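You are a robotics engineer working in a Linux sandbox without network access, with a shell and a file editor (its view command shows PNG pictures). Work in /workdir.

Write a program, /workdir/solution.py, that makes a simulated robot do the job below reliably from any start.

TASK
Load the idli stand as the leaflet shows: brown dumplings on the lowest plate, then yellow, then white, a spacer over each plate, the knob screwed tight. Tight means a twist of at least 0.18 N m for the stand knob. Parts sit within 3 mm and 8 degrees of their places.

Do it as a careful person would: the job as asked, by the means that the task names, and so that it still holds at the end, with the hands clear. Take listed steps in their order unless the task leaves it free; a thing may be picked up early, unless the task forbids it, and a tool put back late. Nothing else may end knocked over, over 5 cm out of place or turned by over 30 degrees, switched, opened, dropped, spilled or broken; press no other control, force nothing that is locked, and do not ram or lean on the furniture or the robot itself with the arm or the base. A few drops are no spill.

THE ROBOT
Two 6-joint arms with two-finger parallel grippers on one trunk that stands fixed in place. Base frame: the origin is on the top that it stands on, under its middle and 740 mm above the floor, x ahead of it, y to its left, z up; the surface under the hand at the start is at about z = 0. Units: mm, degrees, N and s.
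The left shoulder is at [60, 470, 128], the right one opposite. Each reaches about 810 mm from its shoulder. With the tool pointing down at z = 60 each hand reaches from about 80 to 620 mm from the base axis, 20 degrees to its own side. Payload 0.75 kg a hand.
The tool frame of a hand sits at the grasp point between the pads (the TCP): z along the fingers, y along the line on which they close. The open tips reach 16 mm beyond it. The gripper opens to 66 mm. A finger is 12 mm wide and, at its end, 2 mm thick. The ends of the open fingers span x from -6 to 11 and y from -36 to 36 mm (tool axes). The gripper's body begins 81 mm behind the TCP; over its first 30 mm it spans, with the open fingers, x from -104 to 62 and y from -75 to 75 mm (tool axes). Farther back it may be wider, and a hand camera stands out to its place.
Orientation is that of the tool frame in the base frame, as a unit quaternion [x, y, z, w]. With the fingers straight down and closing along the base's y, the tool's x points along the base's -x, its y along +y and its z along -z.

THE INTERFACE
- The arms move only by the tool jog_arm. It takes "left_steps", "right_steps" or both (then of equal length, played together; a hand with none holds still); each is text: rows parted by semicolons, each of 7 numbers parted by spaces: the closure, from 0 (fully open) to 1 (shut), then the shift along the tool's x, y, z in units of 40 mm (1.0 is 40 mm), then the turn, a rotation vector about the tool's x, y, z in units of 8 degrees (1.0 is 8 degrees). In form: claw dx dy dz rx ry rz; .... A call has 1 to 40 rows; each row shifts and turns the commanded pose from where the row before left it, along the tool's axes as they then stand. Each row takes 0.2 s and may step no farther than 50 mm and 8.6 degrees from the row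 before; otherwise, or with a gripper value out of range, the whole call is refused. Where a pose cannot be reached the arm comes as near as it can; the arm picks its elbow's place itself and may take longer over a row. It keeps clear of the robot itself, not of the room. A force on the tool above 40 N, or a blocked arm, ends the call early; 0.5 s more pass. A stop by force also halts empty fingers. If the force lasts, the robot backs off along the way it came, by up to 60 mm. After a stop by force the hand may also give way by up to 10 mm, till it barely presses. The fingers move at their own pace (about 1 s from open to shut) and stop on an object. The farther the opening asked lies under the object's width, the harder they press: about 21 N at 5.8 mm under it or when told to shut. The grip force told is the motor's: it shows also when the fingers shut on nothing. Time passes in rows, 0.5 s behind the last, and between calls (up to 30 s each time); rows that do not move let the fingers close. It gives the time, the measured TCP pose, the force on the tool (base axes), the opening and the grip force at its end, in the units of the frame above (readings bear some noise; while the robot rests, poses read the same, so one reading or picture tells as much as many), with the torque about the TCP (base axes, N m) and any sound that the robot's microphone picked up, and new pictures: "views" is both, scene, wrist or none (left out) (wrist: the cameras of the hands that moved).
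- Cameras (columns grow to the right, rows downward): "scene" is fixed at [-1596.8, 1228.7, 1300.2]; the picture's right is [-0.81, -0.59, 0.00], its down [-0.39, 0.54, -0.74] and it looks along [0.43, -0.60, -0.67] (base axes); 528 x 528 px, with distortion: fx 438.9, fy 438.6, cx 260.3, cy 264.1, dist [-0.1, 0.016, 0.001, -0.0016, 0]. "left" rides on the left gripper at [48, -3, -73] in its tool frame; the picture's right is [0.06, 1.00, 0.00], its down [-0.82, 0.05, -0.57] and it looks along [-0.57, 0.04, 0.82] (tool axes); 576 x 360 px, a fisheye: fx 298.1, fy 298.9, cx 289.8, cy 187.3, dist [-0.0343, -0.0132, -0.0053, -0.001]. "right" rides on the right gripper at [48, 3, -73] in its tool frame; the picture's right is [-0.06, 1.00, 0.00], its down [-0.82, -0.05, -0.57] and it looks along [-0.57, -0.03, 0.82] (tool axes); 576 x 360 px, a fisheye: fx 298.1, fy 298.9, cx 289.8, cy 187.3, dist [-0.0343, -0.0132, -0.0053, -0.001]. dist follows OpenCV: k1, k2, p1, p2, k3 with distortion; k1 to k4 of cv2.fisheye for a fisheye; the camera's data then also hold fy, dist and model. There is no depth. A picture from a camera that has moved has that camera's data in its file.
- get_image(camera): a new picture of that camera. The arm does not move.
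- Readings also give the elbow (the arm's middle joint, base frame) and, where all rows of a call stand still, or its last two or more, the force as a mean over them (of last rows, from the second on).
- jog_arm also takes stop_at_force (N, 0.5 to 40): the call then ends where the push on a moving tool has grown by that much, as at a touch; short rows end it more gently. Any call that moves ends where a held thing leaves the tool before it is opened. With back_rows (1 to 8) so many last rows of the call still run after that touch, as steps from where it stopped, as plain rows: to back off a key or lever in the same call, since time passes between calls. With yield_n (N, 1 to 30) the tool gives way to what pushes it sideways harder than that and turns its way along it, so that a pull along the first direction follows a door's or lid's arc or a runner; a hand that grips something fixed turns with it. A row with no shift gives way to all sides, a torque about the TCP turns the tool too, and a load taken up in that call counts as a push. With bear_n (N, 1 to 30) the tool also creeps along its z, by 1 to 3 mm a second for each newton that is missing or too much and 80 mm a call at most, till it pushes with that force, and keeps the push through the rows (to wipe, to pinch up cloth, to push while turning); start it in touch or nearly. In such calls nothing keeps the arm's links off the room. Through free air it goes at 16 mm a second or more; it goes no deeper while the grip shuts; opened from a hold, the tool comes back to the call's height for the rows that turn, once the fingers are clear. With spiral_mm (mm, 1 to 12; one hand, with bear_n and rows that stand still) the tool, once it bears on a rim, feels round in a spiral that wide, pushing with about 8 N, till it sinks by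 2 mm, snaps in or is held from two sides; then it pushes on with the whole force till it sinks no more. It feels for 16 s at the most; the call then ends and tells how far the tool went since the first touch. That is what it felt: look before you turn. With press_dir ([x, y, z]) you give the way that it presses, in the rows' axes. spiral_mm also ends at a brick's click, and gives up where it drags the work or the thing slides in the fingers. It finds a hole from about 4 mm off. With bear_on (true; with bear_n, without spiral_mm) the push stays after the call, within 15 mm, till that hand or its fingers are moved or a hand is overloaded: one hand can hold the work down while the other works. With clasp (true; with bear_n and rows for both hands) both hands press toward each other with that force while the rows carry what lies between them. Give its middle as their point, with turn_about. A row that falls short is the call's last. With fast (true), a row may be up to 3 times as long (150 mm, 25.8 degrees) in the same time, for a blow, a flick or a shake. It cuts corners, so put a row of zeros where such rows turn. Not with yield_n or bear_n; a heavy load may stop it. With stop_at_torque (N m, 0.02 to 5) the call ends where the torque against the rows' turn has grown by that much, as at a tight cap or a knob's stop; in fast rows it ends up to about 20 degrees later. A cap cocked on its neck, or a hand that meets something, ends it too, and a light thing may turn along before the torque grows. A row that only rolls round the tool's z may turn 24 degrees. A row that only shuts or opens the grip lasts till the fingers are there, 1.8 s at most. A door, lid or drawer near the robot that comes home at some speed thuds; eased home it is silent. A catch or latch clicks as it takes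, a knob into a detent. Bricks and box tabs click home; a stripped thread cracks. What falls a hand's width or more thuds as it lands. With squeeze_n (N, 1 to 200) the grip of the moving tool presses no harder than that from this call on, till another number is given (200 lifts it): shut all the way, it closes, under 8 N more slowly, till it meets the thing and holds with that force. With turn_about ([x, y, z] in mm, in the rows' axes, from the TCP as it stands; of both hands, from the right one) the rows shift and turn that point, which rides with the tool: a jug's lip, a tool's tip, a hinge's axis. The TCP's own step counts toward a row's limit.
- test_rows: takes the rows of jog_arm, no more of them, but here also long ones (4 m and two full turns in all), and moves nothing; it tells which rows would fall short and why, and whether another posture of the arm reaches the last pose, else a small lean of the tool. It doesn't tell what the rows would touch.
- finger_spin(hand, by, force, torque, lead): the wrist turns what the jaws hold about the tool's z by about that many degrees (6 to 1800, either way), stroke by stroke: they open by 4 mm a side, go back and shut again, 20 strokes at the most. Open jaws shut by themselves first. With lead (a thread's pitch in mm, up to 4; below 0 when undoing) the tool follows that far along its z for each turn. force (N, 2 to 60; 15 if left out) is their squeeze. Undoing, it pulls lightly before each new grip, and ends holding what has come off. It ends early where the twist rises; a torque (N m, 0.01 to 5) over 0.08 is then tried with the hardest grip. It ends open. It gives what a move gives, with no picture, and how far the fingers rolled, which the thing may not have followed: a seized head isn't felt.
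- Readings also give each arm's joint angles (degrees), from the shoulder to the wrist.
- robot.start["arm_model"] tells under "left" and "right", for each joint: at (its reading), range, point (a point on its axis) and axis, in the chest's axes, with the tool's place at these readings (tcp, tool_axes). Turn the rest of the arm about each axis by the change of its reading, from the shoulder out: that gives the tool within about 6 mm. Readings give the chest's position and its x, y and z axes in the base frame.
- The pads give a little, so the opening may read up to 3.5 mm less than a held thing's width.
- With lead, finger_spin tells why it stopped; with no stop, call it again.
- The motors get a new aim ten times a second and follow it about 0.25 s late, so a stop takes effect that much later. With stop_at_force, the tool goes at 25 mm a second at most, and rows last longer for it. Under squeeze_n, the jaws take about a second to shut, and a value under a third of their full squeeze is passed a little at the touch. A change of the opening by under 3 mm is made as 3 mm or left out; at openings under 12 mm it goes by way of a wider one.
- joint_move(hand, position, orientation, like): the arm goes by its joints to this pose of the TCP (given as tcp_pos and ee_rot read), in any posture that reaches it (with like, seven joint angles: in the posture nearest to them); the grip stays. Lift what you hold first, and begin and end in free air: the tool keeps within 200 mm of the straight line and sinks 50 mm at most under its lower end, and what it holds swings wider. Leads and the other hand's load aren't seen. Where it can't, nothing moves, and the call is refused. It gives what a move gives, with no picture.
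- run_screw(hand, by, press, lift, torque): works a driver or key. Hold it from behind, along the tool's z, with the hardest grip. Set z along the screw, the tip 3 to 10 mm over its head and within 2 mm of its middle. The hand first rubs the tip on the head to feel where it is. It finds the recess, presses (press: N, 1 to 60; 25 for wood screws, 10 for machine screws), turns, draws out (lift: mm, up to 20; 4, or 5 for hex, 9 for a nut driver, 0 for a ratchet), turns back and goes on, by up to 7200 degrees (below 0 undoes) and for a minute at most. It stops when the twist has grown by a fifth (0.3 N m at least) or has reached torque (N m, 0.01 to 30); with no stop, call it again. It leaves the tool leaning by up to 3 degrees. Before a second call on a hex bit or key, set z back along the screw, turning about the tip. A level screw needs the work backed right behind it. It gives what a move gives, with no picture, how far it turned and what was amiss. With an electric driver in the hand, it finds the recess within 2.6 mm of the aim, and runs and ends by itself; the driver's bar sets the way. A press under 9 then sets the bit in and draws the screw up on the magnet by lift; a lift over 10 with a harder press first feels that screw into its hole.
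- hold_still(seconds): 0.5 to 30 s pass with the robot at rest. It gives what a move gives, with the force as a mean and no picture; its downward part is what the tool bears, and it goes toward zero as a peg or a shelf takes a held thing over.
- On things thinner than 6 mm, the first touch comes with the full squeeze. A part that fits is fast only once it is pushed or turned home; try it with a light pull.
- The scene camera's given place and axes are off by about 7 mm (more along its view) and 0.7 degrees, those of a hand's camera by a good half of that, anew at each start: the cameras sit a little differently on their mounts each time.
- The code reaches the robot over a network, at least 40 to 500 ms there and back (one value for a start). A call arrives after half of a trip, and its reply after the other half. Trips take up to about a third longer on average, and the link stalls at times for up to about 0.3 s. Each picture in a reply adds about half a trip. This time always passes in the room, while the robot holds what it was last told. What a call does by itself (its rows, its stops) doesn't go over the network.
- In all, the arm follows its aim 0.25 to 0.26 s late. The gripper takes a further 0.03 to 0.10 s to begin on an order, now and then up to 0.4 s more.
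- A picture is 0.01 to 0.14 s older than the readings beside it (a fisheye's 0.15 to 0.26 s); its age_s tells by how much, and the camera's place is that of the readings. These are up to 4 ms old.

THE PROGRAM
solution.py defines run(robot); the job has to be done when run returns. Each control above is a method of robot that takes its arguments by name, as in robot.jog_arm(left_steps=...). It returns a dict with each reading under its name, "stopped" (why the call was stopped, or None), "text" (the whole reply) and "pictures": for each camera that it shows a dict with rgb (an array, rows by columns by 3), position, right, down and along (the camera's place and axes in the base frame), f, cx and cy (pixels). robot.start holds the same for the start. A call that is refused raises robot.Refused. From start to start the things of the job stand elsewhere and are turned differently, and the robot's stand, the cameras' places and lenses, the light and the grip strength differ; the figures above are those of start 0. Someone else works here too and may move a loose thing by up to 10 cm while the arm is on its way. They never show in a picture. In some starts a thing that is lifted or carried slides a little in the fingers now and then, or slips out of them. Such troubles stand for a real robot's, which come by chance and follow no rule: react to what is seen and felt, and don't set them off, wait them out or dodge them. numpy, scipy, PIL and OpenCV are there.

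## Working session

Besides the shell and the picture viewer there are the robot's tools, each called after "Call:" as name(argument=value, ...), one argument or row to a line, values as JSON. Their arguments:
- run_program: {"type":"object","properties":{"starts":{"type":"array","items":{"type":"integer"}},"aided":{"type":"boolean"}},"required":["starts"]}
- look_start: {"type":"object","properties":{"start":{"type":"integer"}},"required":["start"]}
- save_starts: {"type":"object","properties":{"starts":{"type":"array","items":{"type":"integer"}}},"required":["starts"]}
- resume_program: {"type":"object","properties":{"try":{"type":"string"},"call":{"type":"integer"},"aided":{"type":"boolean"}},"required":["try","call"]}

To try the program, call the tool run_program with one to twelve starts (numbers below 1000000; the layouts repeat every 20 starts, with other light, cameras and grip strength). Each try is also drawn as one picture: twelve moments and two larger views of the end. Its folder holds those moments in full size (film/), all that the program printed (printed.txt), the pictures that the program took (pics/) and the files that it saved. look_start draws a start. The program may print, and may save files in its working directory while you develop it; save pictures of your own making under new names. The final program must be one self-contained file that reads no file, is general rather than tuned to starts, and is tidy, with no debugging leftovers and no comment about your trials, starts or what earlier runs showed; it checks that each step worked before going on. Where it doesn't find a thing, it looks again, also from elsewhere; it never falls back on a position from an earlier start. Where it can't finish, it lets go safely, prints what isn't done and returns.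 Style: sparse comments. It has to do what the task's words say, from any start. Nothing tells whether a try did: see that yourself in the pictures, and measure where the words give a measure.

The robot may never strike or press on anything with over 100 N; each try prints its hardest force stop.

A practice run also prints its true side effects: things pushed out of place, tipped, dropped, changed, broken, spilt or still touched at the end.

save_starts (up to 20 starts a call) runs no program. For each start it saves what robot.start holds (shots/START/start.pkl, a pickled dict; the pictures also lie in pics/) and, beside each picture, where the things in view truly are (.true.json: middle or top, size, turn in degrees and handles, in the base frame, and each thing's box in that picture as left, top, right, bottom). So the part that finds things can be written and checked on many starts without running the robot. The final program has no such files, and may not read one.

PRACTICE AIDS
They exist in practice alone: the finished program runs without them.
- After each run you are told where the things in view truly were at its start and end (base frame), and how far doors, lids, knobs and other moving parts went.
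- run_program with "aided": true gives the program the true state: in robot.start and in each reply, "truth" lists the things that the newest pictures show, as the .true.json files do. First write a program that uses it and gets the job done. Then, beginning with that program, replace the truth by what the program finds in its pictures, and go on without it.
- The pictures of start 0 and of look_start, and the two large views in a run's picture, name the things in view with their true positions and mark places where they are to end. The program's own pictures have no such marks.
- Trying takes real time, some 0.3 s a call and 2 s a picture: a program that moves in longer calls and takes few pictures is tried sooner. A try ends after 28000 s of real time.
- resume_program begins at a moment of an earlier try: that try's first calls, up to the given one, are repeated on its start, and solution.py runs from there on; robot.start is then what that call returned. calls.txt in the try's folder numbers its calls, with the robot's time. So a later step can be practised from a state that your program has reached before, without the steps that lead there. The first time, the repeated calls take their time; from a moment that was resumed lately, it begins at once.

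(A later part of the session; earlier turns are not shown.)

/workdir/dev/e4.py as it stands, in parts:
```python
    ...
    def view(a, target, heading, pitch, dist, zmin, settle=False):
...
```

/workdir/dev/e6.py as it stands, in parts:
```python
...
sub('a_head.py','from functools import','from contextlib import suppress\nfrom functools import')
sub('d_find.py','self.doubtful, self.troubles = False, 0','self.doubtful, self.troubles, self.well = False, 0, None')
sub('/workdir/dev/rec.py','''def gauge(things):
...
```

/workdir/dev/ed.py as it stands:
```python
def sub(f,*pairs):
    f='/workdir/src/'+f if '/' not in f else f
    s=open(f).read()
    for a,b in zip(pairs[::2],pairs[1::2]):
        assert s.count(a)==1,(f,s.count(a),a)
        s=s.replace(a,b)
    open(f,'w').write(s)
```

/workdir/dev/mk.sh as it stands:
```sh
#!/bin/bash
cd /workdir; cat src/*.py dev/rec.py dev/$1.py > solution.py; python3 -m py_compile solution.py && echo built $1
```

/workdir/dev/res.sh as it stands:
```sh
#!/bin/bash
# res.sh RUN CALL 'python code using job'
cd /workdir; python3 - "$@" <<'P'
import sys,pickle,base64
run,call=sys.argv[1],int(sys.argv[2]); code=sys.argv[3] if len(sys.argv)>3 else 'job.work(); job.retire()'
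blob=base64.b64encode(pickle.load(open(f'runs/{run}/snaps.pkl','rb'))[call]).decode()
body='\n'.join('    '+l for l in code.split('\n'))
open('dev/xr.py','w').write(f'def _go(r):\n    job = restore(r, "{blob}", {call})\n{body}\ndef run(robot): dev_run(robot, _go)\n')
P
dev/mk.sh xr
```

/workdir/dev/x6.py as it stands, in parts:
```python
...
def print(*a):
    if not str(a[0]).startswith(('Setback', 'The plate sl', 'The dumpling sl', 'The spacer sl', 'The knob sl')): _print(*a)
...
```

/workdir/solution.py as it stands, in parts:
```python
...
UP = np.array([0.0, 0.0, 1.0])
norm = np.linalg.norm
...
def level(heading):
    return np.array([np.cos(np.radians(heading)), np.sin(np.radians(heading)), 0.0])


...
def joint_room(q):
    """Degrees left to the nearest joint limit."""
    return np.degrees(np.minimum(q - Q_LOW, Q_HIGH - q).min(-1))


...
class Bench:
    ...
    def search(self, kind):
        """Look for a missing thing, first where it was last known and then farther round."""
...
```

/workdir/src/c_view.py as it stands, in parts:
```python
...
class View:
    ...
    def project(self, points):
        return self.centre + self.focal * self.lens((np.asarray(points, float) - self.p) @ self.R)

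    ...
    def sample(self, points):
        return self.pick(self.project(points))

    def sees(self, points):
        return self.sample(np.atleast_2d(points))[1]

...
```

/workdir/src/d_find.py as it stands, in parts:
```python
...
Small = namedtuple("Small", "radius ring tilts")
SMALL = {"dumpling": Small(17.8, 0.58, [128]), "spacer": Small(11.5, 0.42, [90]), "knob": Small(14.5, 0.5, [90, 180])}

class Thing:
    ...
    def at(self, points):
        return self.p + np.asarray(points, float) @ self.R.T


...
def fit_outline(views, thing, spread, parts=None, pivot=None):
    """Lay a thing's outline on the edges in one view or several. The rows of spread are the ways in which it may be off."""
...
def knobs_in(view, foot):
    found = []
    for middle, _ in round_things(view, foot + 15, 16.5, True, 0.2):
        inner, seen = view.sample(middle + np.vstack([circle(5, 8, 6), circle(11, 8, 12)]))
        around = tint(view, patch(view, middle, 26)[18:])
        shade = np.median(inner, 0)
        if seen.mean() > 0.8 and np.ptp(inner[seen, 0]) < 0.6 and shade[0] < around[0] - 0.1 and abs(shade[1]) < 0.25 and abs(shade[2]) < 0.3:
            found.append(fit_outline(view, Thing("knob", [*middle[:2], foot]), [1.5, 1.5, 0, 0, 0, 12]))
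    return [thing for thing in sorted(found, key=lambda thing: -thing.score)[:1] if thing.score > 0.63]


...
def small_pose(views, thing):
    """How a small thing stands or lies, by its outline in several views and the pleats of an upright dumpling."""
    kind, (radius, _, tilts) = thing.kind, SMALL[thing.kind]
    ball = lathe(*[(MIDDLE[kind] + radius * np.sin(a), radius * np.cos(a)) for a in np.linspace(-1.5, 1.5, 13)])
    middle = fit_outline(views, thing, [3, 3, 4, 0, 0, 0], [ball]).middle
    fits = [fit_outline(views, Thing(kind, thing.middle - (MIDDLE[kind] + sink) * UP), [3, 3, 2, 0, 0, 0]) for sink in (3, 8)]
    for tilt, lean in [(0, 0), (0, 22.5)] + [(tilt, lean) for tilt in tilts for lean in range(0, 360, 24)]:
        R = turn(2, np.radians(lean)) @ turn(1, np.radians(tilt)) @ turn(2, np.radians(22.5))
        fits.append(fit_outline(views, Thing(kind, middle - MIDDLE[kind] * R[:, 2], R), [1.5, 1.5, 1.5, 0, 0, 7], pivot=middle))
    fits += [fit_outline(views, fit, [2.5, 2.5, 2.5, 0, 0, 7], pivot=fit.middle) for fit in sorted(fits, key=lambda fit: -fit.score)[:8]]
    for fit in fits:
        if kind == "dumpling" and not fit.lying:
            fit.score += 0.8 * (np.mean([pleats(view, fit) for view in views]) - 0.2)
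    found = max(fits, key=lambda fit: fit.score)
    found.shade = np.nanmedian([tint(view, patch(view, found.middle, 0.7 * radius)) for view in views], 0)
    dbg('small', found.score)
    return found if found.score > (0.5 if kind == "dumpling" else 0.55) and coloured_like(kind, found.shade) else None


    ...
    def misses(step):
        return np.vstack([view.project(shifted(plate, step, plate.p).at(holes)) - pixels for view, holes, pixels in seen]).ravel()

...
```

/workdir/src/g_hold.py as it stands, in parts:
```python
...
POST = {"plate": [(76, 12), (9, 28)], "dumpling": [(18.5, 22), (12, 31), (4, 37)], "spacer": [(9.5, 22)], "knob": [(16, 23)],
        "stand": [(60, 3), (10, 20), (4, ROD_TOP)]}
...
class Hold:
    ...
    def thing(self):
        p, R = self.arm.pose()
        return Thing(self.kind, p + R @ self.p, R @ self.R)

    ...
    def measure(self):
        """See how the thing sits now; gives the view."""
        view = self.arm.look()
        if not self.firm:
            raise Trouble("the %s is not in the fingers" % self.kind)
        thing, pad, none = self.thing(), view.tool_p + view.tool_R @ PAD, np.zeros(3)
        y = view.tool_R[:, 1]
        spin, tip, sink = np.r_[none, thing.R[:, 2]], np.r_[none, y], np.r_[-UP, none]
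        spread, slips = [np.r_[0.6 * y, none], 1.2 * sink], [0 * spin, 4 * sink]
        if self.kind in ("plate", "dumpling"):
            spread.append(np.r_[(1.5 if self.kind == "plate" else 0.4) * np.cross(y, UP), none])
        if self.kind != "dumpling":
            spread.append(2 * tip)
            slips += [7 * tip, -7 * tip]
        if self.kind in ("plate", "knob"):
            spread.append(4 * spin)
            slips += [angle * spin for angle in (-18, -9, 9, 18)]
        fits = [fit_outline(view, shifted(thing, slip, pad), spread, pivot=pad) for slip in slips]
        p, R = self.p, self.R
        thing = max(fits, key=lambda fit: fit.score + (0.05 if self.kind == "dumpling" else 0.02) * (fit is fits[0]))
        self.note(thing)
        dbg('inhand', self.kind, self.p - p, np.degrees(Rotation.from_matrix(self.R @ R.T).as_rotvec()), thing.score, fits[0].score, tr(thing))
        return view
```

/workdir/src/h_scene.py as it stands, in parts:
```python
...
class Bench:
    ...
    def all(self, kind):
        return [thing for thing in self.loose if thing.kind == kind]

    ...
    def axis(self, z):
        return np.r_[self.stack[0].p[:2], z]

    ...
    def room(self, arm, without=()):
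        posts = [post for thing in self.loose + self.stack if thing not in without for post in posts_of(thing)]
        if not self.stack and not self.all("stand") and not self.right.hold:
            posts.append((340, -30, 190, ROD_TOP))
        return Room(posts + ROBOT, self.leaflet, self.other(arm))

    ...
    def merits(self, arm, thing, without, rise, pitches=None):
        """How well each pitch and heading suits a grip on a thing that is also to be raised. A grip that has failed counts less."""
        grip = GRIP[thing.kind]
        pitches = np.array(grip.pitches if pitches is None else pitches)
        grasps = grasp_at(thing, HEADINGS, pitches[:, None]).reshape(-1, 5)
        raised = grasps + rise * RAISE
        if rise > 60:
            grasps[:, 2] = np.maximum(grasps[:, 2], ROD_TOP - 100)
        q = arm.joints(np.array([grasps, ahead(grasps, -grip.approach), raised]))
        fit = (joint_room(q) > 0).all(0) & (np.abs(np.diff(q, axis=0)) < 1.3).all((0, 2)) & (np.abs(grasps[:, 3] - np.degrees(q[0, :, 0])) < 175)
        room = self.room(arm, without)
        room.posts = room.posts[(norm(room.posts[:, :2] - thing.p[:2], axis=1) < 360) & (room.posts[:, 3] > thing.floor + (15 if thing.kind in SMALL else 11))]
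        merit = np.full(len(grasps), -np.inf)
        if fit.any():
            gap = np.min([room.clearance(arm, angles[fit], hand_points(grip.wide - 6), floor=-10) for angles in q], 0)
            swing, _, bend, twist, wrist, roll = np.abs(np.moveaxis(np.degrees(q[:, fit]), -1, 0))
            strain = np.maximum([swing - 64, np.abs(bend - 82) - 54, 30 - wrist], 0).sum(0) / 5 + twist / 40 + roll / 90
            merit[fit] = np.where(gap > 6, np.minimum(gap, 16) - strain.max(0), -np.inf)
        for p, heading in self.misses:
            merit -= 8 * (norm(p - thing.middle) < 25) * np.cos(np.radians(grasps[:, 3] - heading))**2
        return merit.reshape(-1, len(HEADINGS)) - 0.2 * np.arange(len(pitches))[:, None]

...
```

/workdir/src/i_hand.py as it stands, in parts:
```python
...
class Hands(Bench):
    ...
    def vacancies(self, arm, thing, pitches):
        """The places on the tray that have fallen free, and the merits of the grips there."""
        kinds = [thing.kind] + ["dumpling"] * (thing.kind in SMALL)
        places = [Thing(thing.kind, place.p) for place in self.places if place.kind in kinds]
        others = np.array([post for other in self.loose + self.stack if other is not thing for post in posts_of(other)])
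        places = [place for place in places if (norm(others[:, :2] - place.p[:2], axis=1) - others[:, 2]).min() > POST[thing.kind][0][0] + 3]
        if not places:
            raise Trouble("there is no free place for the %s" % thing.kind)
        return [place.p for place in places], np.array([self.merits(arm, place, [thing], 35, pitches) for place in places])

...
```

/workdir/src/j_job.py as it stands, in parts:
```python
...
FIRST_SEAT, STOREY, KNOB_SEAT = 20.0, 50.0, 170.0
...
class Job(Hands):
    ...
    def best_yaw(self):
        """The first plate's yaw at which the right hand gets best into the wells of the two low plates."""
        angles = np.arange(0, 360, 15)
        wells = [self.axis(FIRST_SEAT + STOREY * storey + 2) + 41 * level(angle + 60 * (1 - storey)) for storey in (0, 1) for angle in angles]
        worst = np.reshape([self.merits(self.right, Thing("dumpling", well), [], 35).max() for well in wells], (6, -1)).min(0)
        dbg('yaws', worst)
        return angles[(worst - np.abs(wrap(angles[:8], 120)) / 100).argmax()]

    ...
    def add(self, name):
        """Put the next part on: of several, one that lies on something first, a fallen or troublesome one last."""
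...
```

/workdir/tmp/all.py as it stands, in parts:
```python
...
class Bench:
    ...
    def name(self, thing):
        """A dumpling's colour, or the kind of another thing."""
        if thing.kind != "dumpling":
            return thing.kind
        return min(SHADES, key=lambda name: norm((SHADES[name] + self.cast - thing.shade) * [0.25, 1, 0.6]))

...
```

View /workdir/tmp/m.png

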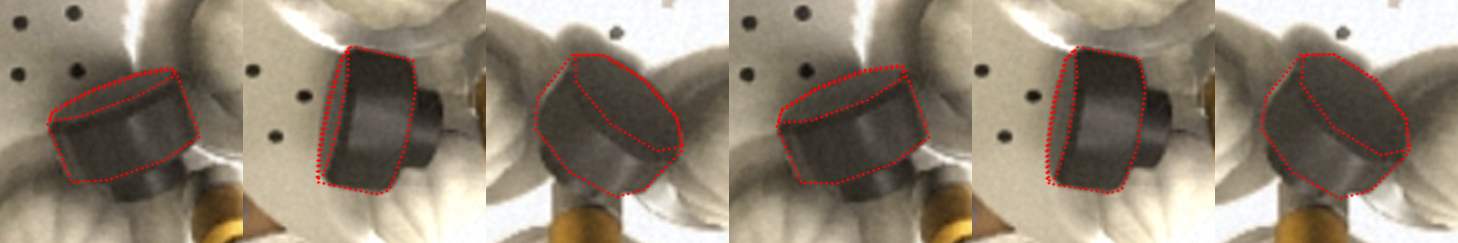

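```bash
cd /workdir/dev; cat > e.py <<'E'
from ed import sub
sub('d_find.py','''    fits += [fit_outline(views, fit, [2.5, 2.5, 2.5, 0, 0, 7], pivot=fit.middle) for fit in sorted(fits, key=lambda fit: -fit.score)[:8]]
''','','''(0.5 if kind == "dumpling" else 0.55)''','0.5','''Small(14.5, 0.5,''','''Small(14.5, 0.4,''')
E
python3 e.py; cd ..; dev/res.sh 036_start128 787
```

```text
built xr
```

Call:
resume_program(
  try="036_start128",
  call=787,
  aided=true,
)

```text
start 128: the program ran to its end; ended at 1293 s after 60 calls; force stops 0; side effects: none; picture: runs/038_start128/film.png
truly, at the start (base frame, mm): idli stand middle [327.0, -74.0, 92.0], turned -88.0 degrees; idli plate middle [249.0, 113.0, 18.0], turned -90.0 degrees; brown dumpling middle [218.0, -250.0, 23.0], turned -90.0 degrees; brown dumpling middle [287.0, -325.0, 23.0], turned -90.0 degrees; brown dumpling middle [356.0, -400.0, 23.0], turned -90.0 degrees; idli plate middle [249.0, 277.0, 18.0], turned -90.0 degrees; brass spacer middle [425.0, -288.0, 15.0], turned -90.0 degrees; yellow dumpling middle [287.0, -250.0, 23.0], turned -90.0 degrees; yellow dumpling middle [356.0, -325.0, 23.0], turned -90.0 degrees; yellow dumpling middle [218.0, -400.0, 23.0], turned -90.0 degrees; idli plate middle [391.0, 195.0, 18.0], turned -90.0 degrees; brass spacer middle [425.0, -343.0, 15.0], turned -90.0 degrees; white dumpling middle [356.0, -250.0, 23.0], turned -90.0 degrees; white dumpling middle [218.0, -325.0, 23.0], turned -90.0 degrees; white dumpling middle [287.0, -400.0, 23.0], turned -90.0 degrees; stand knob middle [425.0, -408.0, 16.0], turned -90.0 degrees
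truly, at the end (base frame, mm): idli stand middle [331.0, -72.0, 92.0], turned -89.0 degrees; idli plate middle [332.0, -72.0, 34.0], turned -63.0 degrees; brass spacer middle [331.0, -72.0, 159.0], turned -149.0 degrees; brown dumpling middle [333.0, -30.0, 42.0], turned -88.0 degrees; brown dumpling middle [366.0, -95.0, 42.0], turned -86.0 degrees; idli plate middle [331.0, -72.0, 134.0], turned -64.0 degrees; yellow dumpling middle [298.0, -47.0, 92.0], turned -133.0 degrees; yellow dumpling middle [328.0, -113.0, 91.0], turned 179.0 degrees; idli plate middle [331.0, -72.0, 84.0], turned 115.0 degrees; white dumpling middle [333.0, -32.0, 142.0], turned -52.0 degrees; white dumpling middle [365.0, -97.0, 142.0], turned -148.0 degrees; white dumpling middle [294.0, -90.0, 141.0], turned -60.0 degrees; stand knob middle [330.0, -102.0, 147.0], turned -33.0 degrees; blue tray middle [320.0, -325.0, 7.0], turned -90.0 degrees; green tray middle [320.0, 195.0, 7.0], turned -90.0 degrees; leaflet middle [571.0, -85.0, 133.0], turned -90.0 degrees
Setback: the fallen knob can't be taken
Setback: the fallen knob can't be taken
Setback: the fallen knob can't be taken
Setback: the fallen knob can't be taken
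Setback: the fallen knob can't be taken
Setback: the fallen knob can't be taken
Setback: the fallen knob can't be taken
Setback: the fallen knob can't be taken
Setback: the fallen knob can't be taken
Setback: the fallen knob can't be taken
Setback: the fallen knob can't be taken
Setback: the fallen knob can't be taken
Setback: the fallen knob can't be taken
Setback: the fallen knob can't be taken
Setback: the fallen knob can't be taken
Setback: the fallen knob can't be taken
Setback: the fallen knob can't be taken
Setback: the fallen knob can't be taken
```

```bash
cd /workdir; dev/res.sh 036_start125 521
```

```text
built xr
```

Call:
resume_program(
  try="036_start125",
  call=521,
  aided=true,
)

```text
start 125: the program ran to its end; ended at 1650 s after 526 calls; force stops 0; side effects: none; picture: runs/039_start125/film.png
truly, at the start (base frame, mm): idli stand middle [327.0, -14.0, 92.0], turned -101.0 degrees; idli plate middle [299.0, 213.0, 18.0], turned -90.0 degrees; brown dumpling middle [260.0, -167.0, 23.0], turned -88.0 degrees; brown dumpling middle [331.0, -239.0, 23.0], turned -88.0 degrees; brown dumpling middle [403.0, -311.0, 23.0], turned -88.0 degrees; idli plate middle [299.0, 377.0, 18.0], turned -90.0 degrees; brass spacer middle [468.0, -196.0, 15.0], turned -88.0 degrees; yellow dumpling middle [328.0, -164.0, 23.0], turned -88.0 degrees; yellow dumpling middle [400.0, -236.0, 23.0], turned -88.0 degrees; yellow dumpling middle [266.0, -317.0, 23.0], turned -88.0 degrees; idli plate middle [441.0, 295.0, 18.0], turned -90.0 degrees; brass spacer middle [470.0, -251.0, 15.0], turned -88.0 degrees; white dumpling middle [397.0, -161.0, 23.0], turned -88.0 degrees; white dumpling middle [263.0, -242.0, 23.0], turned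 -88.0 degrees; white dumpling middle [335.0, -314.0, 23.0], turned -88.0 degrees; stand knob middle [473.0, -316.0, 16.0], turned -88.0 degrees
truly, at the end (base frame, mm): idli stand middle [291.0, -44.0, 92.0], turned 133.0 degrees; idli plate middle [291.0, -44.0, 34.0], turned -126.0 degrees; brown dumpling middle [257.0, -20.0, 41.0], turned 91.0 degrees; idli plate middle [291.0, -44.0, 134.0], turned -127.0 degrees; yellow dumpling middle [253.0, -61.0, 91.0], turned -120.0 degrees; yellow dumpling middle [297.0, -3.0, 91.0], turned 148.0 degrees; idli plate middle [291.0, -44.0, 84.0], turned 172.0 degrees; brass spacer middle [291.0, -45.0, 159.0], turned 136.0 degrees; white dumpling middle [258.0, -20.0, 141.0], turned -132.0 degrees; white dumpling middle [285.0, -84.0, 141.0], turned 144.0 degrees; white dumpling middle [329.0, -28.0, 141.0], turned 113.0 degrees; stand knob middle [291.0, -44.0, 181.0], turned 122.0 degrees; green tray middle [370.0, 295.0, 7.0], turned -90.0 degrees; blue tray middle [364.0, -238.0, 7.0], turned -88.0 degrees
Setback: a dumpling is not to be found
```

```bash
cd /workdir; cat > dev/clean.py <<'E'
import glob,re,ast,sys
src=''.join(open(f).read() for f in sorted(glob.glob('/workdir/src/*.py')))
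out=[l for l in src.split('\n') if not re.match(r'\s*(dbg|snap|gauge)\(',l) and not l.endswith('# dev')]
s='\n'.join(out); ast.parse(s)
assert not re.search(r'\b(dbg|tr|seated|gauge|snap|_tb)\b',s)
open(sys.argv[1] if len(sys.argv)>1 else '/workdir/solution.py','w').write(s); print(len(out),'lines; longest',max(map(len,out)))
E
python3 dev/clean.py tmp/clean.py; python3 -m pyflakes tmp/clean.py; cat src/a_head.py src/c_view.py
```

```text
1940 lines; longest 159
"""Load the idli stand: three plates, each with three dumplings and a spacer, then the knob."""
from collections import namedtuple
from contextlib import suppress
from functools import cached_property

import cv2
import numpy as np
from scipy import ndimage
from scipy.optimize import least_squares
from scipy.spatial import cKDTree
from scipy.spatial.transform import Rotation

UP = np.array([0.0, 0.0, 1.0])
norm = np.linalg.norm


class Trouble(Exception):
    """A step could not be done."""


# ---------------------------------------------------------------- kinematics

SHOULDER = {"left": np.array([60.0, 470.0, 128.0]), "right": np.array([60.0, -470.0, 128.0])}
UPPER, FORE, HAND = 305.94, 300.0, 199.8
Q_LOW = np.radians([-74, -68, 17, -160, 16, -168])
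Q_HIGH = np.radians([74, 76, 145, 160, 117, 168])
LEVER = np.array([500.0, 500.0, 400.0, 200.0, 200.0, 90.0])


def turn(axis, angle):
    angle = np.asarray(angle, float)
    i, j = (axis + 1) % 3, (axis + 2) % 3
    R = np.zeros(angle.shape + (3, 3))
    R[..., axis, axis] = 1
    R[..., i, i] = R[..., j, j] = np.cos(angle)
    R[..., j, i] = np.sin(angle)
    R[..., i, j] = -np.sin(angle)
    return R


def rotvec(v):
    return Rotation.from_rotvec(v).as_matrix()


def facing(heading, pitch):
    """Tool axes with level jaws; a positive pitch points the fingers toward the heading."""
    return turn(2, np.radians(heading)) @ turn(1, np.radians(180.0 - pitch))


def level(heading):
    return np.array([np.cos(np.radians(heading)), np.sin(np.radians(heading)), 0.0])


def bearing(v):
    return np.degrees(np.arctan2(v[1], v[0]))


def wrap(angle, period=360.0):
    return (angle + period / 2) % period - period / 2


def forward(side, q):
    """TCP, tool axes, elbow and wrist for one set of joint angles or for many."""
    q = np.asarray(q)
    R = turn(2, q[..., 0]) @ turn(1, q[..., 1])
    elbow = SHOULDER[side] + UPPER * R[..., 2]
    R = R @ turn(1, q[..., 2])
    wrist = elbow + FORE * R[..., 2]
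    R = R @ turn(2, q[..., 3]) @ turn(1, q[..., 4]) @ turn(2, q[..., 5])
    return wrist + HAND * R[..., 2], R, elbow, wrist


def inverse(side, p, R):
    w = np.asarray(p) - HAND * R[..., 2] - SHOULDER[side]
    out = np.hypot(w[..., 0], w[..., 1])
    bend = np.arccos(np.clip((out**2 + w[..., 2]**2 - UPPER**2 - FORE**2) / (2 * UPPER * FORE), -1, 1))
    lean = np.arctan2(out, w[..., 2]) - np.arctan2(FORE * np.sin(bend), UPPER + FORE * np.cos(bend))
    swing = np.arctan2(w[..., 1], w[..., 0])
    M = np.swapaxes(turn(2, swing) @ turn(1, lean + bend), -1, -2) @ R
    return np.stack([swing, lean, bend, np.arctan2(M[..., 1, 2], M[..., 0, 2]),
                     np.arccos(np.clip(M[..., 2, 2], -1, 1)), np.arctan2(M[..., 2, 1], -M[..., 2, 0])], -1)


# An arm's errors: a small turn before each joint, shift of its base, link lengths and sag under its weight;
# then the shift and turn of its camera on the mount, the picture's centre and the focal length (per cent).
DOUBT = np.array([0.5, 0.5, 0.7, 0.25, 0.35, 0.05, 0.25, 0.35, 0.25, 0.15, 0.05, 2.5, 0.15, 2.0, 0.05, 0.15, 0.05, 2.5,
                  3.5, 3.5, 2.0, 1.0, 1.0, 0.4, 0.4, 3.5, 3.5, 3.5, 0.35, 0.35, 0.2, 1.2, 1.2, 0.15])


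def true_pose(side, q, errors):
    """Where the tool truly is when the joints read q."""
    q = np.array(q, float)
    q[..., 1] += np.radians(errors[23]) * np.sin(q[..., 1])
    q[..., 2] += np.radians(errors[24]) * (np.sin(q[..., 1] + q[..., 2]) - 0.8)
    skews = rotvec(np.radians(errors[:18]).reshape(6, 3))
    p, R = SHOULDER[side] + errors[18:21], np.eye(3)
    for k, (axis, length) in enumerate(zip((2, 1, 1, 2, 1, 2), (0, UPPER + errors[21], FORE + errors[22], 0, 0, HAND))):
        R = R @ skews[k] @ turn(axis, q[..., k])
        p = p + length * R[..., 2]
    return p, R


def joint_room(q):
    """Degrees left to the nearest joint limit."""
    return np.degrees(np.minimum(q - Q_LOW, Q_HIGH - q).min(-1))

# ---------------------------------------------------------------- pictures

def slab(*corners):
    return np.array([(x, y, z) for x, ys, z in corners for y in ys], float)


FINGERTIP = slab((7.8, (0.4, 1.6), 16), (-2.5, (0.4, 1.6), 16), (12.1, (2.9, 12.5), -6), (-10, (2.6, 9.4), -6))
FINGER = [slab((7.8, (0.4, 1.6), 16), (-2.5, (0.4, 1.6), 16), (16.4, (5.4, 23.4), -28), (-27, (7.6, 27), -56)),
          slab((16.4, (5.4, 23.4), -28), (26.1, (7, 30), -45.6), (21.2, (7, 36), -58.7), (-27, (7.6, 27), -56), (-6, (4, 40), -75))]


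class View:
    """A hand camera's picture, with the geometry to go between pixels and the base frame."""

    def __init__(self, arm, picture):
        self.arm, self.q, self.width = arm, arm.q, arm.width
        self.given_focal = np.array([picture["f"], picture["fy"]], float)
        self.middle = np.array([picture["cx"], picture["cy"]], float)
        self.dist = np.array(picture["dist"], float)
        axes = Rotation.from_matrix(np.stack([picture["right"], picture["down"], picture["along"]], 1)).as_matrix()
        self.mount_p = arm.read_R.T @ (np.array(picture["position"], float) - arm.read_p)
        self.mount_R = arm.read_R.T @ axes
        r, g, b = cv2.split(np.log(np.asarray(picture["rgb"], np.float32)[..., :3] + 16))
        self.image = cv2.merge([(r + g + b) / 3, r - g, b - g])
        self.update()

    def update(self):
        errors = self.arm.errors
        self.tool_p, self.tool_R = self.arm.pose(self.q)
        self.p = self.tool_p + self.tool_R @ (self.mount_p + errors[25:28])
        self.R = self.tool_R @ rotvec(np.radians(errors[28:31])) @ self.mount_R
        self.centre, self.focal = self.middle + errors[31:33], self.given_focal * (1 + errors[33] / 100)
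        self.__dict__.pop("clear", None)

    def bend(self, angle):
        a = angle * angle
        return 1 + a * (self.dist[0] + a * (self.dist[1] + a * (self.dist[2] + a * self.dist[3])))

    def lens(self, local):
        r = np.hypot(local[..., 0], local[..., 1]) + 1e-9
        angle = np.minimum(np.arctan2(r, local[..., 2]), 1.5)
        return local[..., :2] * (angle * self.bend(angle) / r)[..., None]

    def project(self, points):
        return self.centre + self.focal * self.lens((np.asarray(points, float) - self.p) @ self.R)

    def rays(self, pixels):
        xy = (np.asarray(pixels, float) - self.centre) / self.focal
        r = angle = norm(xy, axis=-1) + 1e-9
        for _ in range(8):
            angle = r / self.bend(angle)
        return np.concatenate([xy * (np.sin(angle) / r)[..., None], np.cos(angle)[..., None]], -1) @ self.R.T

    def on_level(self, pixels, z):
        rays = self.rays(pixels)
        return self.p + rays * ((z - self.p[2]) / np.minimum(rays[..., 2:], -0.02))

    def both_fingers(self, pieces):
        return [(piece + [0, self.width / 2, 0]) * [1, sign, 1] for piece in pieces for sign in (1, -1)]

    @cached_property
    def clear(self):
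        """Where the picture is free of the fingers."""
        clear = np.zeros(self.image.shape[:2], np.uint8)
        cv2.circle(clear, tuple(int(v) for v in self.middle), 286, 1, -1)
        for piece in self.both_fingers(FINGER):
            points = outline(self, Thing("finger", self.tool_p, self.tool_R), [piece], 240)[0]
            cv2.fillPoly(clear, [np.int32(self.project(points).round())], 0)
        return cv2.erode(clear, np.ones((7, 7), np.uint8), borderValue=0).astype(np.float32)

    def pick(self, pixels, image=None):
        """The picture's values at these pixels, and whether each is in free view."""
        flat = np.clip(pixels, -9, 999).astype(np.float32).reshape(-1, 2)
        count = len(flat)
        flat = np.pad(flat, ((0, -count % 256), (0, 0))).reshape(-1, 256, 2)
        image = self.image if image is None else image
        values = cv2.remap(image, flat, None, cv2.INTER_LINEAR, borderMode=cv2.BORDER_REPLICATE)
        seen = cv2.remap(self.clear, flat, None, cv2.INTER_LINEAR) > 0.99
        shape = pixels.shape[:-1]
        return values.reshape(flat.size // 2, -1)[:count].reshape(shape + (-1,)), seen.ravel()[:count].reshape(shape)

    def sample(self, points):
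        return self.pick(self.project(points))

    def sees(self, points):
        return self.sample(np.atleast_2d(points))[1]

    def edges(self, blur):
        """The colour gradient's structure tensor: xx - yy, 2 xy and xx + yy."""
        smooth = cv2.GaussianBlur(self.image, (0, 0), blur) * np.float32([1.0, 1.6, 0.8])
        dx, dy = cv2.Sobel(smooth, -1, 1, 0) * (blur / 8), cv2.Sobel(smooth, -1, 0, 1) * (blur / 8)
        xx, xy, yy = (dx * dx).sum(2), (dx * dy).sum(2), (dy * dy).sum(2)
        return cv2.merge([xx - yy, 2 * xy, xx + yy])

    @cached_property
    def fine_edges(self):
        return self.edges(0.9)

    @cached_property
    def edge_ways(self):
        tensor = cv2.GaussianBlur(self.edges(1.2), (0, 0), 1.2)
        return tensor[..., :2] / (tensor[..., 2:] + 0.03**2)

    @cached_property
    def line_ways(self):
        smooth = cv2.GaussianBlur(self.image[..., 0], (0, 0), 1.1)
        xx, yy, xy = (cv2.Sobel(smooth, -1, i, j) / 4 for i, j in ((2, 0), (0, 2), (1, 1)))
        tensor = cv2.GaussianBlur(cv2.merge([(xx - yy) * (xx + yy), 2 * xy * (xx + yy), xx * xx + yy * yy + 2 * xy * xy]), (0, 0), 1.5)
        return tensor[..., :2] / (tensor[..., 2:] + 0.004**2)

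    @cached_property
    def spots(self):
        """Pixels and strengths of small dark blobs."""
        layers = []
        for blur in (1.0, 1.5, 2.2, 3.3, 5.0):
            smooth = cv2.GaussianBlur(self.image[..., 0], (0, 0), blur)
            xx, yy, xy = (cv2.Sobel(smooth, -1, i, j) / 4 for i, j in ((2, 0), (0, 2), (1, 1)))
            layers.append(((xx + yy) / 2 - np.hypot((xx - yy) / 2, xy)) * blur**2)
        layers = np.array(layers)
        best = layers.max(0)
        v, u = np.nonzero((best == cv2.dilate(best, np.ones((5, 5)))) & (best > 0.04) & (self.clear > 0))
        k = layers[:, v, u].argmax(0)
        top = best[v, u]
        shift = [np.clip((a - b) / (2 * (a + b - 2 * top) - 1e-9), -1, 1)
                 for a, b in ((layers[k, v, u - 1], layers[k, v, u + 1]), (layers[k, v - 1, u], layers[k, v + 1, u]))]
        return np.c_[u + shift[0], v + shift[1]], top
python3.13: No module named pyflakes
```

```bash
cd /workdir; cat src/e_cal.py src/f_plan.py
```

```text
# ---------------------------------------------------------------- calibration

class Calibration:
    """Finds both arms' errors from things that stand still and are seen from several places."""

    def __init__(self, arms):
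        self.arms, self.marks, self.sightings = arms, [], []

    def add(self, view, thing, points, pixels, noise, within):
        near = [m for m in self.marks if m.kind == thing.kind and norm(m.p - thing.p) < within]
        if near:
            mark = min(near, key=lambda m: norm(m.p - thing.p))
        else:
            mark = Thing(thing.kind, thing.p, thing.R)
            mark.shades = []
            self.marks.append(mark)
        mark.shades.append(thing.shade)
        mark.score += 2 if thing.kind == "dumpling" and thing.score > 0.85 else 1
        if thing.kind == "plate":
            points = points @ turn(2, np.radians(120 * np.round((thing.yaw - mark.yaw) / 120))).T
        self.sightings.append((view, mark, np.atleast_2d(points), np.atleast_2d(pixels), noise))

    def believed(self, least):
        """The things that were seen surely enough; of two that can't both be there, the one seen last."""
        things = []
        for mark in dict.fromkeys(s[1] for s in reversed(self.sightings)):
            if mark and mark.score >= least:
                if mark.kind not in ("stand", "knob") or all(thing.kind != mark.kind for thing in things):
                    things.append(Thing(mark.kind, mark.p, mark.R))
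                    things[-1].shade = np.median(mark.shades, 0)
        return things

    def misses(self, sightings):
        """A function that gives one arm's misses in its pictures from its errors and the marks' places."""
        views = list(dict.fromkeys(s[0] for s in sightings))
        sizes = [len(s[2]) for s in sightings]
        of_view = np.repeat([views.index(s[0]) for s in sightings], sizes)
        of_mark = np.repeat([self.marks.index(s[1]) if s[1] else -1 for s in sightings], sizes)
        points, pixels = (np.vstack([s[k] for s in sightings]) for k in (2, 3))
        noise = np.repeat([s[4] for s in sightings], sizes)[:, None]
        q, mount_p, mount_R = (np.array([getattr(v, name) for v in views]) for name in ("q", "mount_p", "mount_R"))
        lens, heights = views[0], [m.p[2] for m in self.marks]

        def misses(errors, marks):
            p, R = true_pose(lens.arm.side, q, errors)
            world = np.c_[marks[:, :2], heights][of_mark] + np.einsum("nij,nj->ni", turn(2, np.radians(marks[:, 2]))[of_mark], points)
            at_tool = np.where(of_mark[:, None] < 0, points, np.einsum("ni,nij->nj", world - p[of_view], R[of_view]))
            mount = rotvec(np.radians(errors[28:31])) @ mount_R
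            local = np.einsum("ni,nij->nj", at_tool - mount_p[of_view] - errors[25:28], mount[of_view])
            return (lens.middle + errors[31:33] + lens.given_focal * (1 + errors[33] / 100) * lens.lens(local) - pixels) / noise

        return misses, of_mark

    def solve(self, cuts=(20, 6, 3, 2, 2)):
        count = len(DOUBT)
        values = np.concatenate([arm.errors for arm in self.arms] + [[*m.p[:2], m.yaw] for m in self.marks])
        errors, marks = values[:2 * count].reshape(2, count), values[2 * count:].reshape(-1, 3)
        groups = [[s for s in self.sightings if s[0].arm is arm] for arm in self.arms]
        models = [(k, *self.misses(group)) for k, group in enumerate(groups) if group and self.marks]
        prior = np.r_[np.tile(DOUBT, 2)**-2.0, np.full(marks.size, 1e-5)]
        for cut in cuts:
            normal, pull = np.diag(prior), prior * np.r_[errors.ravel(), np.zeros(marks.size)]
            for k, misses, of_mark in models:
                miss = misses(errors[k], marks)
                slopes = np.zeros((len(miss), 2, len(values)))
                for i, step in enumerate(1e-3 * np.eye(count)):
                    slopes[:, :, k * count + i] = (misses(errors[k] + step, marks) - miss) * 1e3
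                for i, step in enumerate(1e-3 * np.eye(3)):
                    slopes[np.arange(len(miss)), :, 2 * count + 3 * np.maximum(of_mark, 0) + i] = (misses(errors[k], marks + step) - miss) * 1e3
                weight = np.repeat(1 / (1 + (miss**2).sum(1) / cut**2), 2)
                slopes = slopes.reshape(-1, len(values))
                normal, pull = normal + slopes.T * weight @ slopes, pull + slopes.T @ (weight * miss.ravel())
            values -= np.linalg.solve(normal, pull)
        for arm, own in zip(self.arms, errors):
            arm.errors = own
        for mark, (x, y, yaw) in zip(self.marks, marks):
            mark.p[:2], mark.R = (x, y), turn(2, np.radians(yaw))
        for view in {s[0] for s in self.sightings}:
            view.update()

    def study(self, view, within, kinds):
        """Find the things of these kinds in a view and note them."""
        found = []
        if "finger" in kinds and sum(s[1] is None and s[0].arm is view.arm for s in self.sightings) < 4:
            tips = fit_outline(view, Thing("finger", view.tool_p, view.tool_R), np.c_[view.R.T * [[4], [4], [3]], np.zeros((3, 3))],
                               view.both_fingers([FINGERTIP]))
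            points = np.array([(3, sign * (view.width / 2 + 3), 10) for sign in (1, -1)])
            if tips.score > 0.6:
                self.sightings.append((view, None, points, view.project(tips.at(points)), 3.0))
        if "plate" in kinds:
            for plate, numbers, pixels in plates_in(view, TRAY_FLOOR):
                self.add(view, plate, HOLES[numbers], pixels, 0.35, 2.5 * within)
                found.append(plate)
        for kind, find, height, noise in (("dumpling", dumplings_in, 15, 0.8), ("spacer", spacers_in, 18, 0.4), ("knob", knobs_in, 15, 0.6)):
            for thing in find(view, TRAY_FLOOR) if kind in kinds else []:
                if thing.seen > 0.6:
                    self.add(view, thing, [0, 0, height], view.project(thing.at([0, 0, height])), noise * (1 if thing.seen > 0.85 else 3), within)
                found.append(thing)
        for stand in stands_in(view) if "stand" in kinds else []:
            self.add(view, stand, [0, 0, 2], view.project(stand.at([0, 0, 2])), 0.5, within)
            found.append(stand)
        return found


# ---------------------------------------------------------------- paths

def box(xs, ys, zs, spacing=14.0):
    """Points on the faces of a box."""
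    axes = [np.linspace(a, b, int(np.ceil((b - a) / spacing)) + 1) for a, b in (xs, ys, zs)]
    points = np.stack(np.meshgrid(*axes), -1).reshape(-1, 3)
    return points[((points == points.min(0)) | (points == points.max(0))).any(1)]


BODY = np.vstack([box((-22, 22), (-75, 75), (-105, -81)), box((-35, 32), (-36, 36), (-135, -95), 24),
                  box((42, 62), (-12, 12), (-83, -63)), box((-104, -36), (-21, 21), (-150, -102), 17),
                  box((-32, 32), (-42, 42), (-235, -150), 32)])
JAW = np.vstack([box(xs, ys, (z, z), 12) for z, xs, ys in [
    (16, (-3, 8), (0, 2)), (6, (-6, 10), (1, 7)), (-6, (-10, 13), (2, 13)), (-18, (-14, 16), (3, 19)),
    (-30, (-18, 19), (4, 24)), (-43, (-23, 27), (5, 29)), (-56, (-28, 27), (6, 30)), (-70, (-22, 22), (5, 32))]])
RIGHT_WALL, FAR_WALL = -595.0, 640.0
PLUMB = np.array([1, 1, 1, 1, 0])
HAND_BALLS = np.array([(0, 0, -10), (0, 0, -90), (-70, 0, -125), (0, 0, -160)], float)
BALL_RADII = np.array([48, 82, 48, 58] + [50] * 7)


def hand_points(opening, load=None):
    jaw = JAW + [0, opening / 2, 0]
    return np.vstack([BODY, jaw, jaw * [1, -1, 1]] + ([] if load is None else [load]))


def balls(arm, q):
    """Middles of the balls that cover the hand and the forearm."""
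    p, R, elbow, wrist = forward(arm.side, np.atleast_2d(q))
    forearm = wrist[:, None] + np.linspace(0, 1, 7)[:, None] * (elbow - wrist)[:, None]
    return np.concatenate([p[:, None] + HAND_BALLS @ np.swapaxes(R, 1, 2), forearm], 1)


class Room:
    """What a hand must keep clear of: upright posts (x, y, radius, top), the leaning leaflet, the walls and the other arm."""

    def __init__(self, posts, leaflet, other):
        self.posts, self.leaflet = np.array(posts, float).reshape(-1, 4), leaflet
        self.other = balls(other, other.q)

    def clearance(self, arm, q, hand, floor=0.0):
        q = np.atleast_2d(q)
        p, R = arm.pose(q)
        elbow, wrist = forward(arm.side, q)[2:]
        forearm = wrist[:, None] + np.linspace(0, 1, 16)[:, None] * (elbow - wrist)[:, None] - 50 * UP
        x, y, z = np.moveaxis(np.concatenate([p[:, None] + hand @ np.swapaxes(R, 1, 2), forearm], 1), -1, 0).astype(np.float32)
        leaflet = np.maximum(0.93 * (self.leaflet + 0.38 * z - x), np.maximum(z - 270, np.abs(y) - 330))
        apart = norm(balls(arm, q)[:, :, None] - self.other, axis=-1) - BALL_RADII - BALL_RADII[:, None]
        upper_arm = SHOULDER[arm.side][1] + (300 * np.sin(q[:, 1] - 0.2) - 20) * np.sin(q[:, 0]) - 45 * np.cos(q[:, 0])
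        walls = np.min([y.min(1) - RIGHT_WALL, 2 * (upper_arm - RIGHT_WALL), FAR_WALL - x.max(1)], 0)
        gap = np.min([(z - floor).min(1), leaflet.min(1), walls, apart.min((1, 2)), 8 * joint_room(q) + 11], 0)
        lowest = z.min(1)
        for px, py, radius, top in self.posts:
            near = (lowest < top + 40) & (np.hypot(p[:, 0] - px, p[:, 1] - py) < radius + (160 if top < 60 else 500))
            if near.any():
                gap[near] = np.minimum(gap[near], np.maximum(np.hypot(x[near] - px, y[near] - py) - radius, z[near] - top).min(1))
        for barred in arm.barred:
            gap = np.minimum(gap, np.degrees(np.abs(q - barred)[:, :5].max(1)))
        return np.minimum(gap, 40)

    def route(self, arm, start, goal, hand, margin=13.0):
        """Stances from start to goal that keep the margin, or near the ends as much of it as these have."""
        ends = self.clearance(arm, arm.joints([start, goal]), hand)
        scale = np.array([1, 1, 1.2, 2, 2])
        dice = np.random.default_rng(1)

        def free(a, b):
            q = arm.line(a, b)
            if np.abs(np.diff(q, axis=0)).max() > 0.25:
                return False
            p = np.linspace(a, b, len(q))[:, :3]
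            need = np.minimum(margin, np.minimum(*(gap + 0.08 * norm(p - end[:3], axis=1) for gap, end in zip(ends, (start, goal)))) - 2)
            need = np.maximum(need, np.minimum(ends[0] - 2 + 0.5 * norm(p - start[:3], axis=1), min(3, ends[1] - 2)))
            return all((self.clearance(arm, q[k::3], hand) >= need[k::3]).all() for k in range(min(3, len(q))))

        def shortened(path):
            done = [0]
            while done[-1] < len(path) - 1:
                done.append(next(k for k in range(len(path) - 1, done[-1], -1) if k == done[-1] + 1 or free(path[done[-1]], path[k])))
            return [path[k] for k in done]

        if ends[1] < -2:
            return None
        options = [[start, goal]]
        for z in (max(start[2], goal[2]), 95, 130, 170, 215, 245):
            up, down = (np.r_[s[:2], max(s[2], z), s[3:]] for s in (start, goal))
            options += [[start, up, goal], [start, down, goal], [start, up, down, goal], [start, up * PLUMB, down * PLUMB, goal]]
        for a in range(0, 360, 45):
            options += [[start, end + np.r_[90 * level(a), 0, 0], goal] for end in (start, goal)]
        for path in sorted(options, key=lambda s: norm(np.diff(s, axis=0) * scale, axis=1).sum()):
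            if all(free(a, b) for a, b in zip(path, path[1:])):
                return [s for k, s in enumerate(path) if k == 0 or norm(s - path[k - 1]) > 0.1]
        trees = [[start]], [[goal]]
        for count in range(900):
            grown, other = trees[count % 2], trees[1 - count % 2]
            aim = start + dice.uniform(-0.2, 1.2) * (goal - start) + dice.normal(size=5) * [90, 90, 45, 30, 7] + [0, 0, 35, 0, 0]
            branch = min(grown, key=lambda path: norm((path[-1] - aim) * scale))
            aim = branch[-1] + (aim - branch[-1]) * min(1, dice.uniform(25, 90) / norm((aim - branch[-1]) * scale))
            if free(branch[-1], aim):
                grown.append(branch + [aim])
                meet = min(other, key=lambda path: norm((path[-1] - aim) * scale))
                if free(aim, meet[-1]):
                    path = grown[-1] + meet[::-1]
                    return shortened(path[::-1] if count % 2 else path)
        return None
```

```bash
cd /workdir; cat > dev/lint.py <<'E'
import ast,sys,collections
s=open(sys.argv[1]).read(); t=ast.parse(s)
names=collections.Counter(n.id for n in ast.walk(t) if isinstance(n,ast.Name) and isinstance(n.ctx,ast.Load))
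attrs=collections.Counter(n.attr for n in ast.walk(t) if isinstance(n,ast.Attribute) and isinstance(n.ctx,ast.Load))
for n in ast.walk(t):
    if isinstance(n,(ast.FunctionDef,ast.ClassDef)) and not names[n.name] and not attrs[n.name] and not n.name.startswith('__'): print('unused def',n.name)
    if isinstance(n,ast.Attribute) and isinstance(n.ctx,ast.Store) and not attrs[n.attr]: print('unused attr',n.attr)
    if isinstance(n,ast.FunctionDef):
        L={m.id for m in ast.walk(n) if isinstance(m,ast.Name) and isinstance(m.ctx,ast.Load)}
        for m in ast.walk(n):
            if isinstance(m,ast.Name) and isinstance(m.ctx,ast.Store) and m.id not in L and m.id!='_': print('unused local',n.name,m.id)
        for a in n.args.args:
            if a.arg not in L and a.arg!='self': print('unused arg',n.name,a.arg)
for n in t.body:
    if isinstance(n,ast.Assign):
        for m in ast.walk(n):
            if isinstance(m,ast.Name) and isinstance(m.ctx,ast.Store) and not names[m.id]: print('unused const',m.id)
    if isinstance(n,(ast.Import,ast.ImportFrom)):
        for a in n.names:
            if not names[a.asname or a.name]: print('unused import',a.name)
for i,l in enumerate(s.split('\n')):
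    if len(l)>140: print('long',i+1,len(l),l.strip()[:60])
E
python3 dev/lint.py tmp/clean.py; grep -n "\.study(\|found.append\|\.sees(" tmp/clean.py | cut -c1-120; grep -B1 -A1 -n "dbg(" src/*.py | grep -E "for .*:$|if .*:$|else:$" | cut -c1-140
```

```text
unused def run
unused def sees
unused local measure p
unused local measure R
unused def add_plate
unused def add_dumpling
unused def add_spacer
unused def add_knob
unused const _
long 651 142 if seen.mean() > 0.8 and np.ptp(inner[seen, 0]) < 0.6 and sh
long 785 144 slopes[np.arange(len(miss)), :, 2 * count + 3 * np.maximum(o
long 810 141 for kind, find, height, noise in (("dumpling", dumplings_in,
long 813 146 self.add(view, thing, [0, 0, height], view.project(thing.at(
long 1153 145 fit = (joint_room(q) > 0).all(0) & (np.abs(np.diff(q, axis=0
long 1155 159 room.posts = room.posts[(norm(room.posts[:, :2] - thing.p[:2
long 1467 141 places = [place for place in places if (norm(others[:, :2] -
long 1593 142 wells = [self.axis(FIRST_SEAT + STOREY * storey + 2) + 41 * 
587:            found.append((plate, np.nonzero(hit)[0], pixels[index[hit]]))
630:            found.append(thing)
641:                found.append(thing)
652:            found.append(fit_outline(view, Thing("knob", [*middle[:2], foot]), [1.5, 1.5, 0, 0, 0, 12]))
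660:            found.append(fit_outline(view, Thing("stand", [*middle[:2], 0]), [2, 2, 0, 0, 0, 0], OUTLINE["stand"][:1
809:                found.append(plate)
814:                found.append(thing)
817:            found.append(stand)
1189:                calibration.study(view, 27, SEEN_BY[arm.side])
1213:            calibration.study(view, 8, SEEN_BY[view.arm.side])
1244:                found.append(thing)
src/b_arm.py-71-                if short or "arm on" in reason:
src/b_arm.py-111-            if norm(self.miss()) < tolerance * (1 + 0.1 * k) and norm(self.pose()[1] - self.pose(self.goal)[1]) < 0.022:
src/h_scene.py-91-        for start, end in zip(route, route[1:]):
src/h_scene.py-153-        if not np.isfinite(total[k, i, j]):
src/h_scene.py-210-                if scores and scores[-1] < 0.4:
src/h_scene.py-287-        if not holes and (found.score < 0.55 or found.seen < 0.3):
src/i_hand.py-16-        if thing.kind == "dumpling" and 0.25 < found.score < 0.58:
src/i_hand.py-29-            if rod.score < 0.5:
src/i_hand.py-47-        if not grip.least < arm.width < grip.most:
src/i_hand.py-80-        if count:
src/i_hand.py-161-        if not np.isfinite(total.max()):
src/j_job.py-46-        if np.isfinite(cost.min()) and norm(place - stand.p) > 10:
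src/j_job.py-68-            if arm.hold.thing().p[2] < ROD_TOP - 5:
src/j_job.py-103-            if arm.miss()[2] > 16:
src/j_job.py-177-            if norm(found.p - dumpling.p) < min(tolerance + 0.18 * attempt, 2.5):
src/j_job.py-193-            if dumpling.troubles < 6 and (closely or found.seen > 0.7 and (found.score < 0.45 or norm(found.p - dumpling.p)
src/j_job.py-250-        if arm.width < 12:
src/j_job.py-284-                if twist > SNUG:
src/j_job.py-300-            if norm(arm.pose()[0] - start) > 3.5 or abs(arm.width - width) > 1.5:
src/j_job.py-316-        if arm.miss()[2] < 18:
```

```bash
cd /workdir/dev; cat > e.py <<'E'
from ed import sub
sub('c_view.py','''    def sees(self, points):
        return self.sample(np.atleast_2d(points))[1]

''','','''# ---------------------------------------------------------------- pictures''','''
# ---------------------------------------------------------------- pictures''')
sub('g_hold.py','''        p, R = self.p, self.R
''','''        p, R = self.p, self.R  # dev
''')
sub('d_find.py','''        if seen.mean() > 0.8 and np.ptp(inner[seen, 0]) < 0.6 and shade[0] < around[0] - 0.1 and abs(shade[1]) < 0.25 and abs(shade[2]) < 0.3:
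''','''        dark = shade[0] < around[0] - 0.1 and abs(shade[1]) < 0.25 and abs(shade[2]) < 0.3
        if dark and seen.mean() > 0.8 and np.ptp(inner[seen, 0]) < 0.6:
''')
sub('e_cal.py','''                    slopes[np.arange(len(miss)), :, 2 * count + 3 * np.maximum(of_mark, 0) + i] = (misses(errors[k], marks + step) - miss) * 1e3
''','''                    columns = 2 * count + 3 * np.maximum(of_mark, 0) + i
                    slopes[np.arange(len(miss)), :, columns] = (misses(errors[k], marks + step) - miss) * 1e3
''','''        found = []
        if "finger"''','''        if "finger"''','''                found.append(plate)
''','','''        for kind, find, height, noise in (("dumpling", dumplings_in, 15, 0.8), ("spacer", spacers_in, 18, 0.4), ("knob", knobs_in, 15, 0.6)):
''','''        for kind, find, z, noise in (("dumpling", dumplings_in, 15, 0.8), ("spacer", spacers_in, 18, 0.4), ("knob", knobs_in, 15, 0.6)):
''','''                    self.add(view, thing, [0, 0, height], view.project(thing.at([0, 0, height])), noise * (1 if thing.seen > 0.85 else 3), within)
                found.append(thing)
''','''                    self.add(view, thing, z * UP, view.project(thing.at(z * UP)), noise * (1 if thing.seen > 0.85 else 3), within)
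''','''            self.add(view, stand, [0, 0, 2], view.project(stand.at([0, 0, 2])), 0.5, within)
            found.append(stand)
        return found
''','''            self.add(view, stand, 2 * UP, view.project(stand.at(2 * UP)), 0.5, within)
''')
sub('h_scene.py','''        fit = (joint_room(q) > 0).all(0) & (np.abs(np.diff(q, axis=0)) < 1.3).all((0, 2)) & (np.abs(grasps[:, 3] - np.degrees(q[0, :, 0])) < 175)
''','''        fit = (joint_room(q) > 0).all(0) & (np.abs(np.diff(q, axis=0)) < 1.3).all((0, 2))
        fit &= np.abs(grasps[:, 3] - np.degrees(q[0, :, 0])) < 175
''','''        room.posts = room.posts[(norm(room.posts[:, :2] - thing.p[:2], axis=1) < 360) & (room.posts[:, 3] > thing.floor + (15 if thing.kind in SMALL else 11))]
''','''        tall = room.posts[:, 3] > thing.floor + (15 if thing.kind in SMALL else 11)
        room.posts = room.posts[tall & (norm(room.posts[:, :2] - thing.p[:2], axis=1) < 360)]
''')
sub('i_hand.py','''        places = [place for place in places if (norm(others[:, :2] - place.p[:2], axis=1) - others[:, 2]).min() > POST[thing.kind][0][0] + 3]
''','''        radius = POST[thing.kind][0][0] + 3
        places = [place for place in places if (norm(others[:, :2] - place.p[:2], axis=1) - others[:, 2]).min() > radius]
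''')
sub('j_job.py','''        wells = [self.axis(FIRST_SEAT + STOREY * storey + 2) + 41 * level(angle + 60 * (1 - storey)) for storey in (0, 1) for angle in angles]
''','''        wells = [self.axis(FIRST_SEAT + STOREY * k + 2) + 41 * level(angle + 60 * (1 - k)) for k in (0, 1) for angle in angles]
''')
E
python3 e.py; cd ..; python3 dev/clean.py; python3 dev/lint.py solution.py; cp solution.py tmp/final_v1.py
```

```text
1937 lines; longest 137
unused def run
unused def add_plate
unused def add_dumpling
unused def add_spacer
unused def add_knob
unused const _
```

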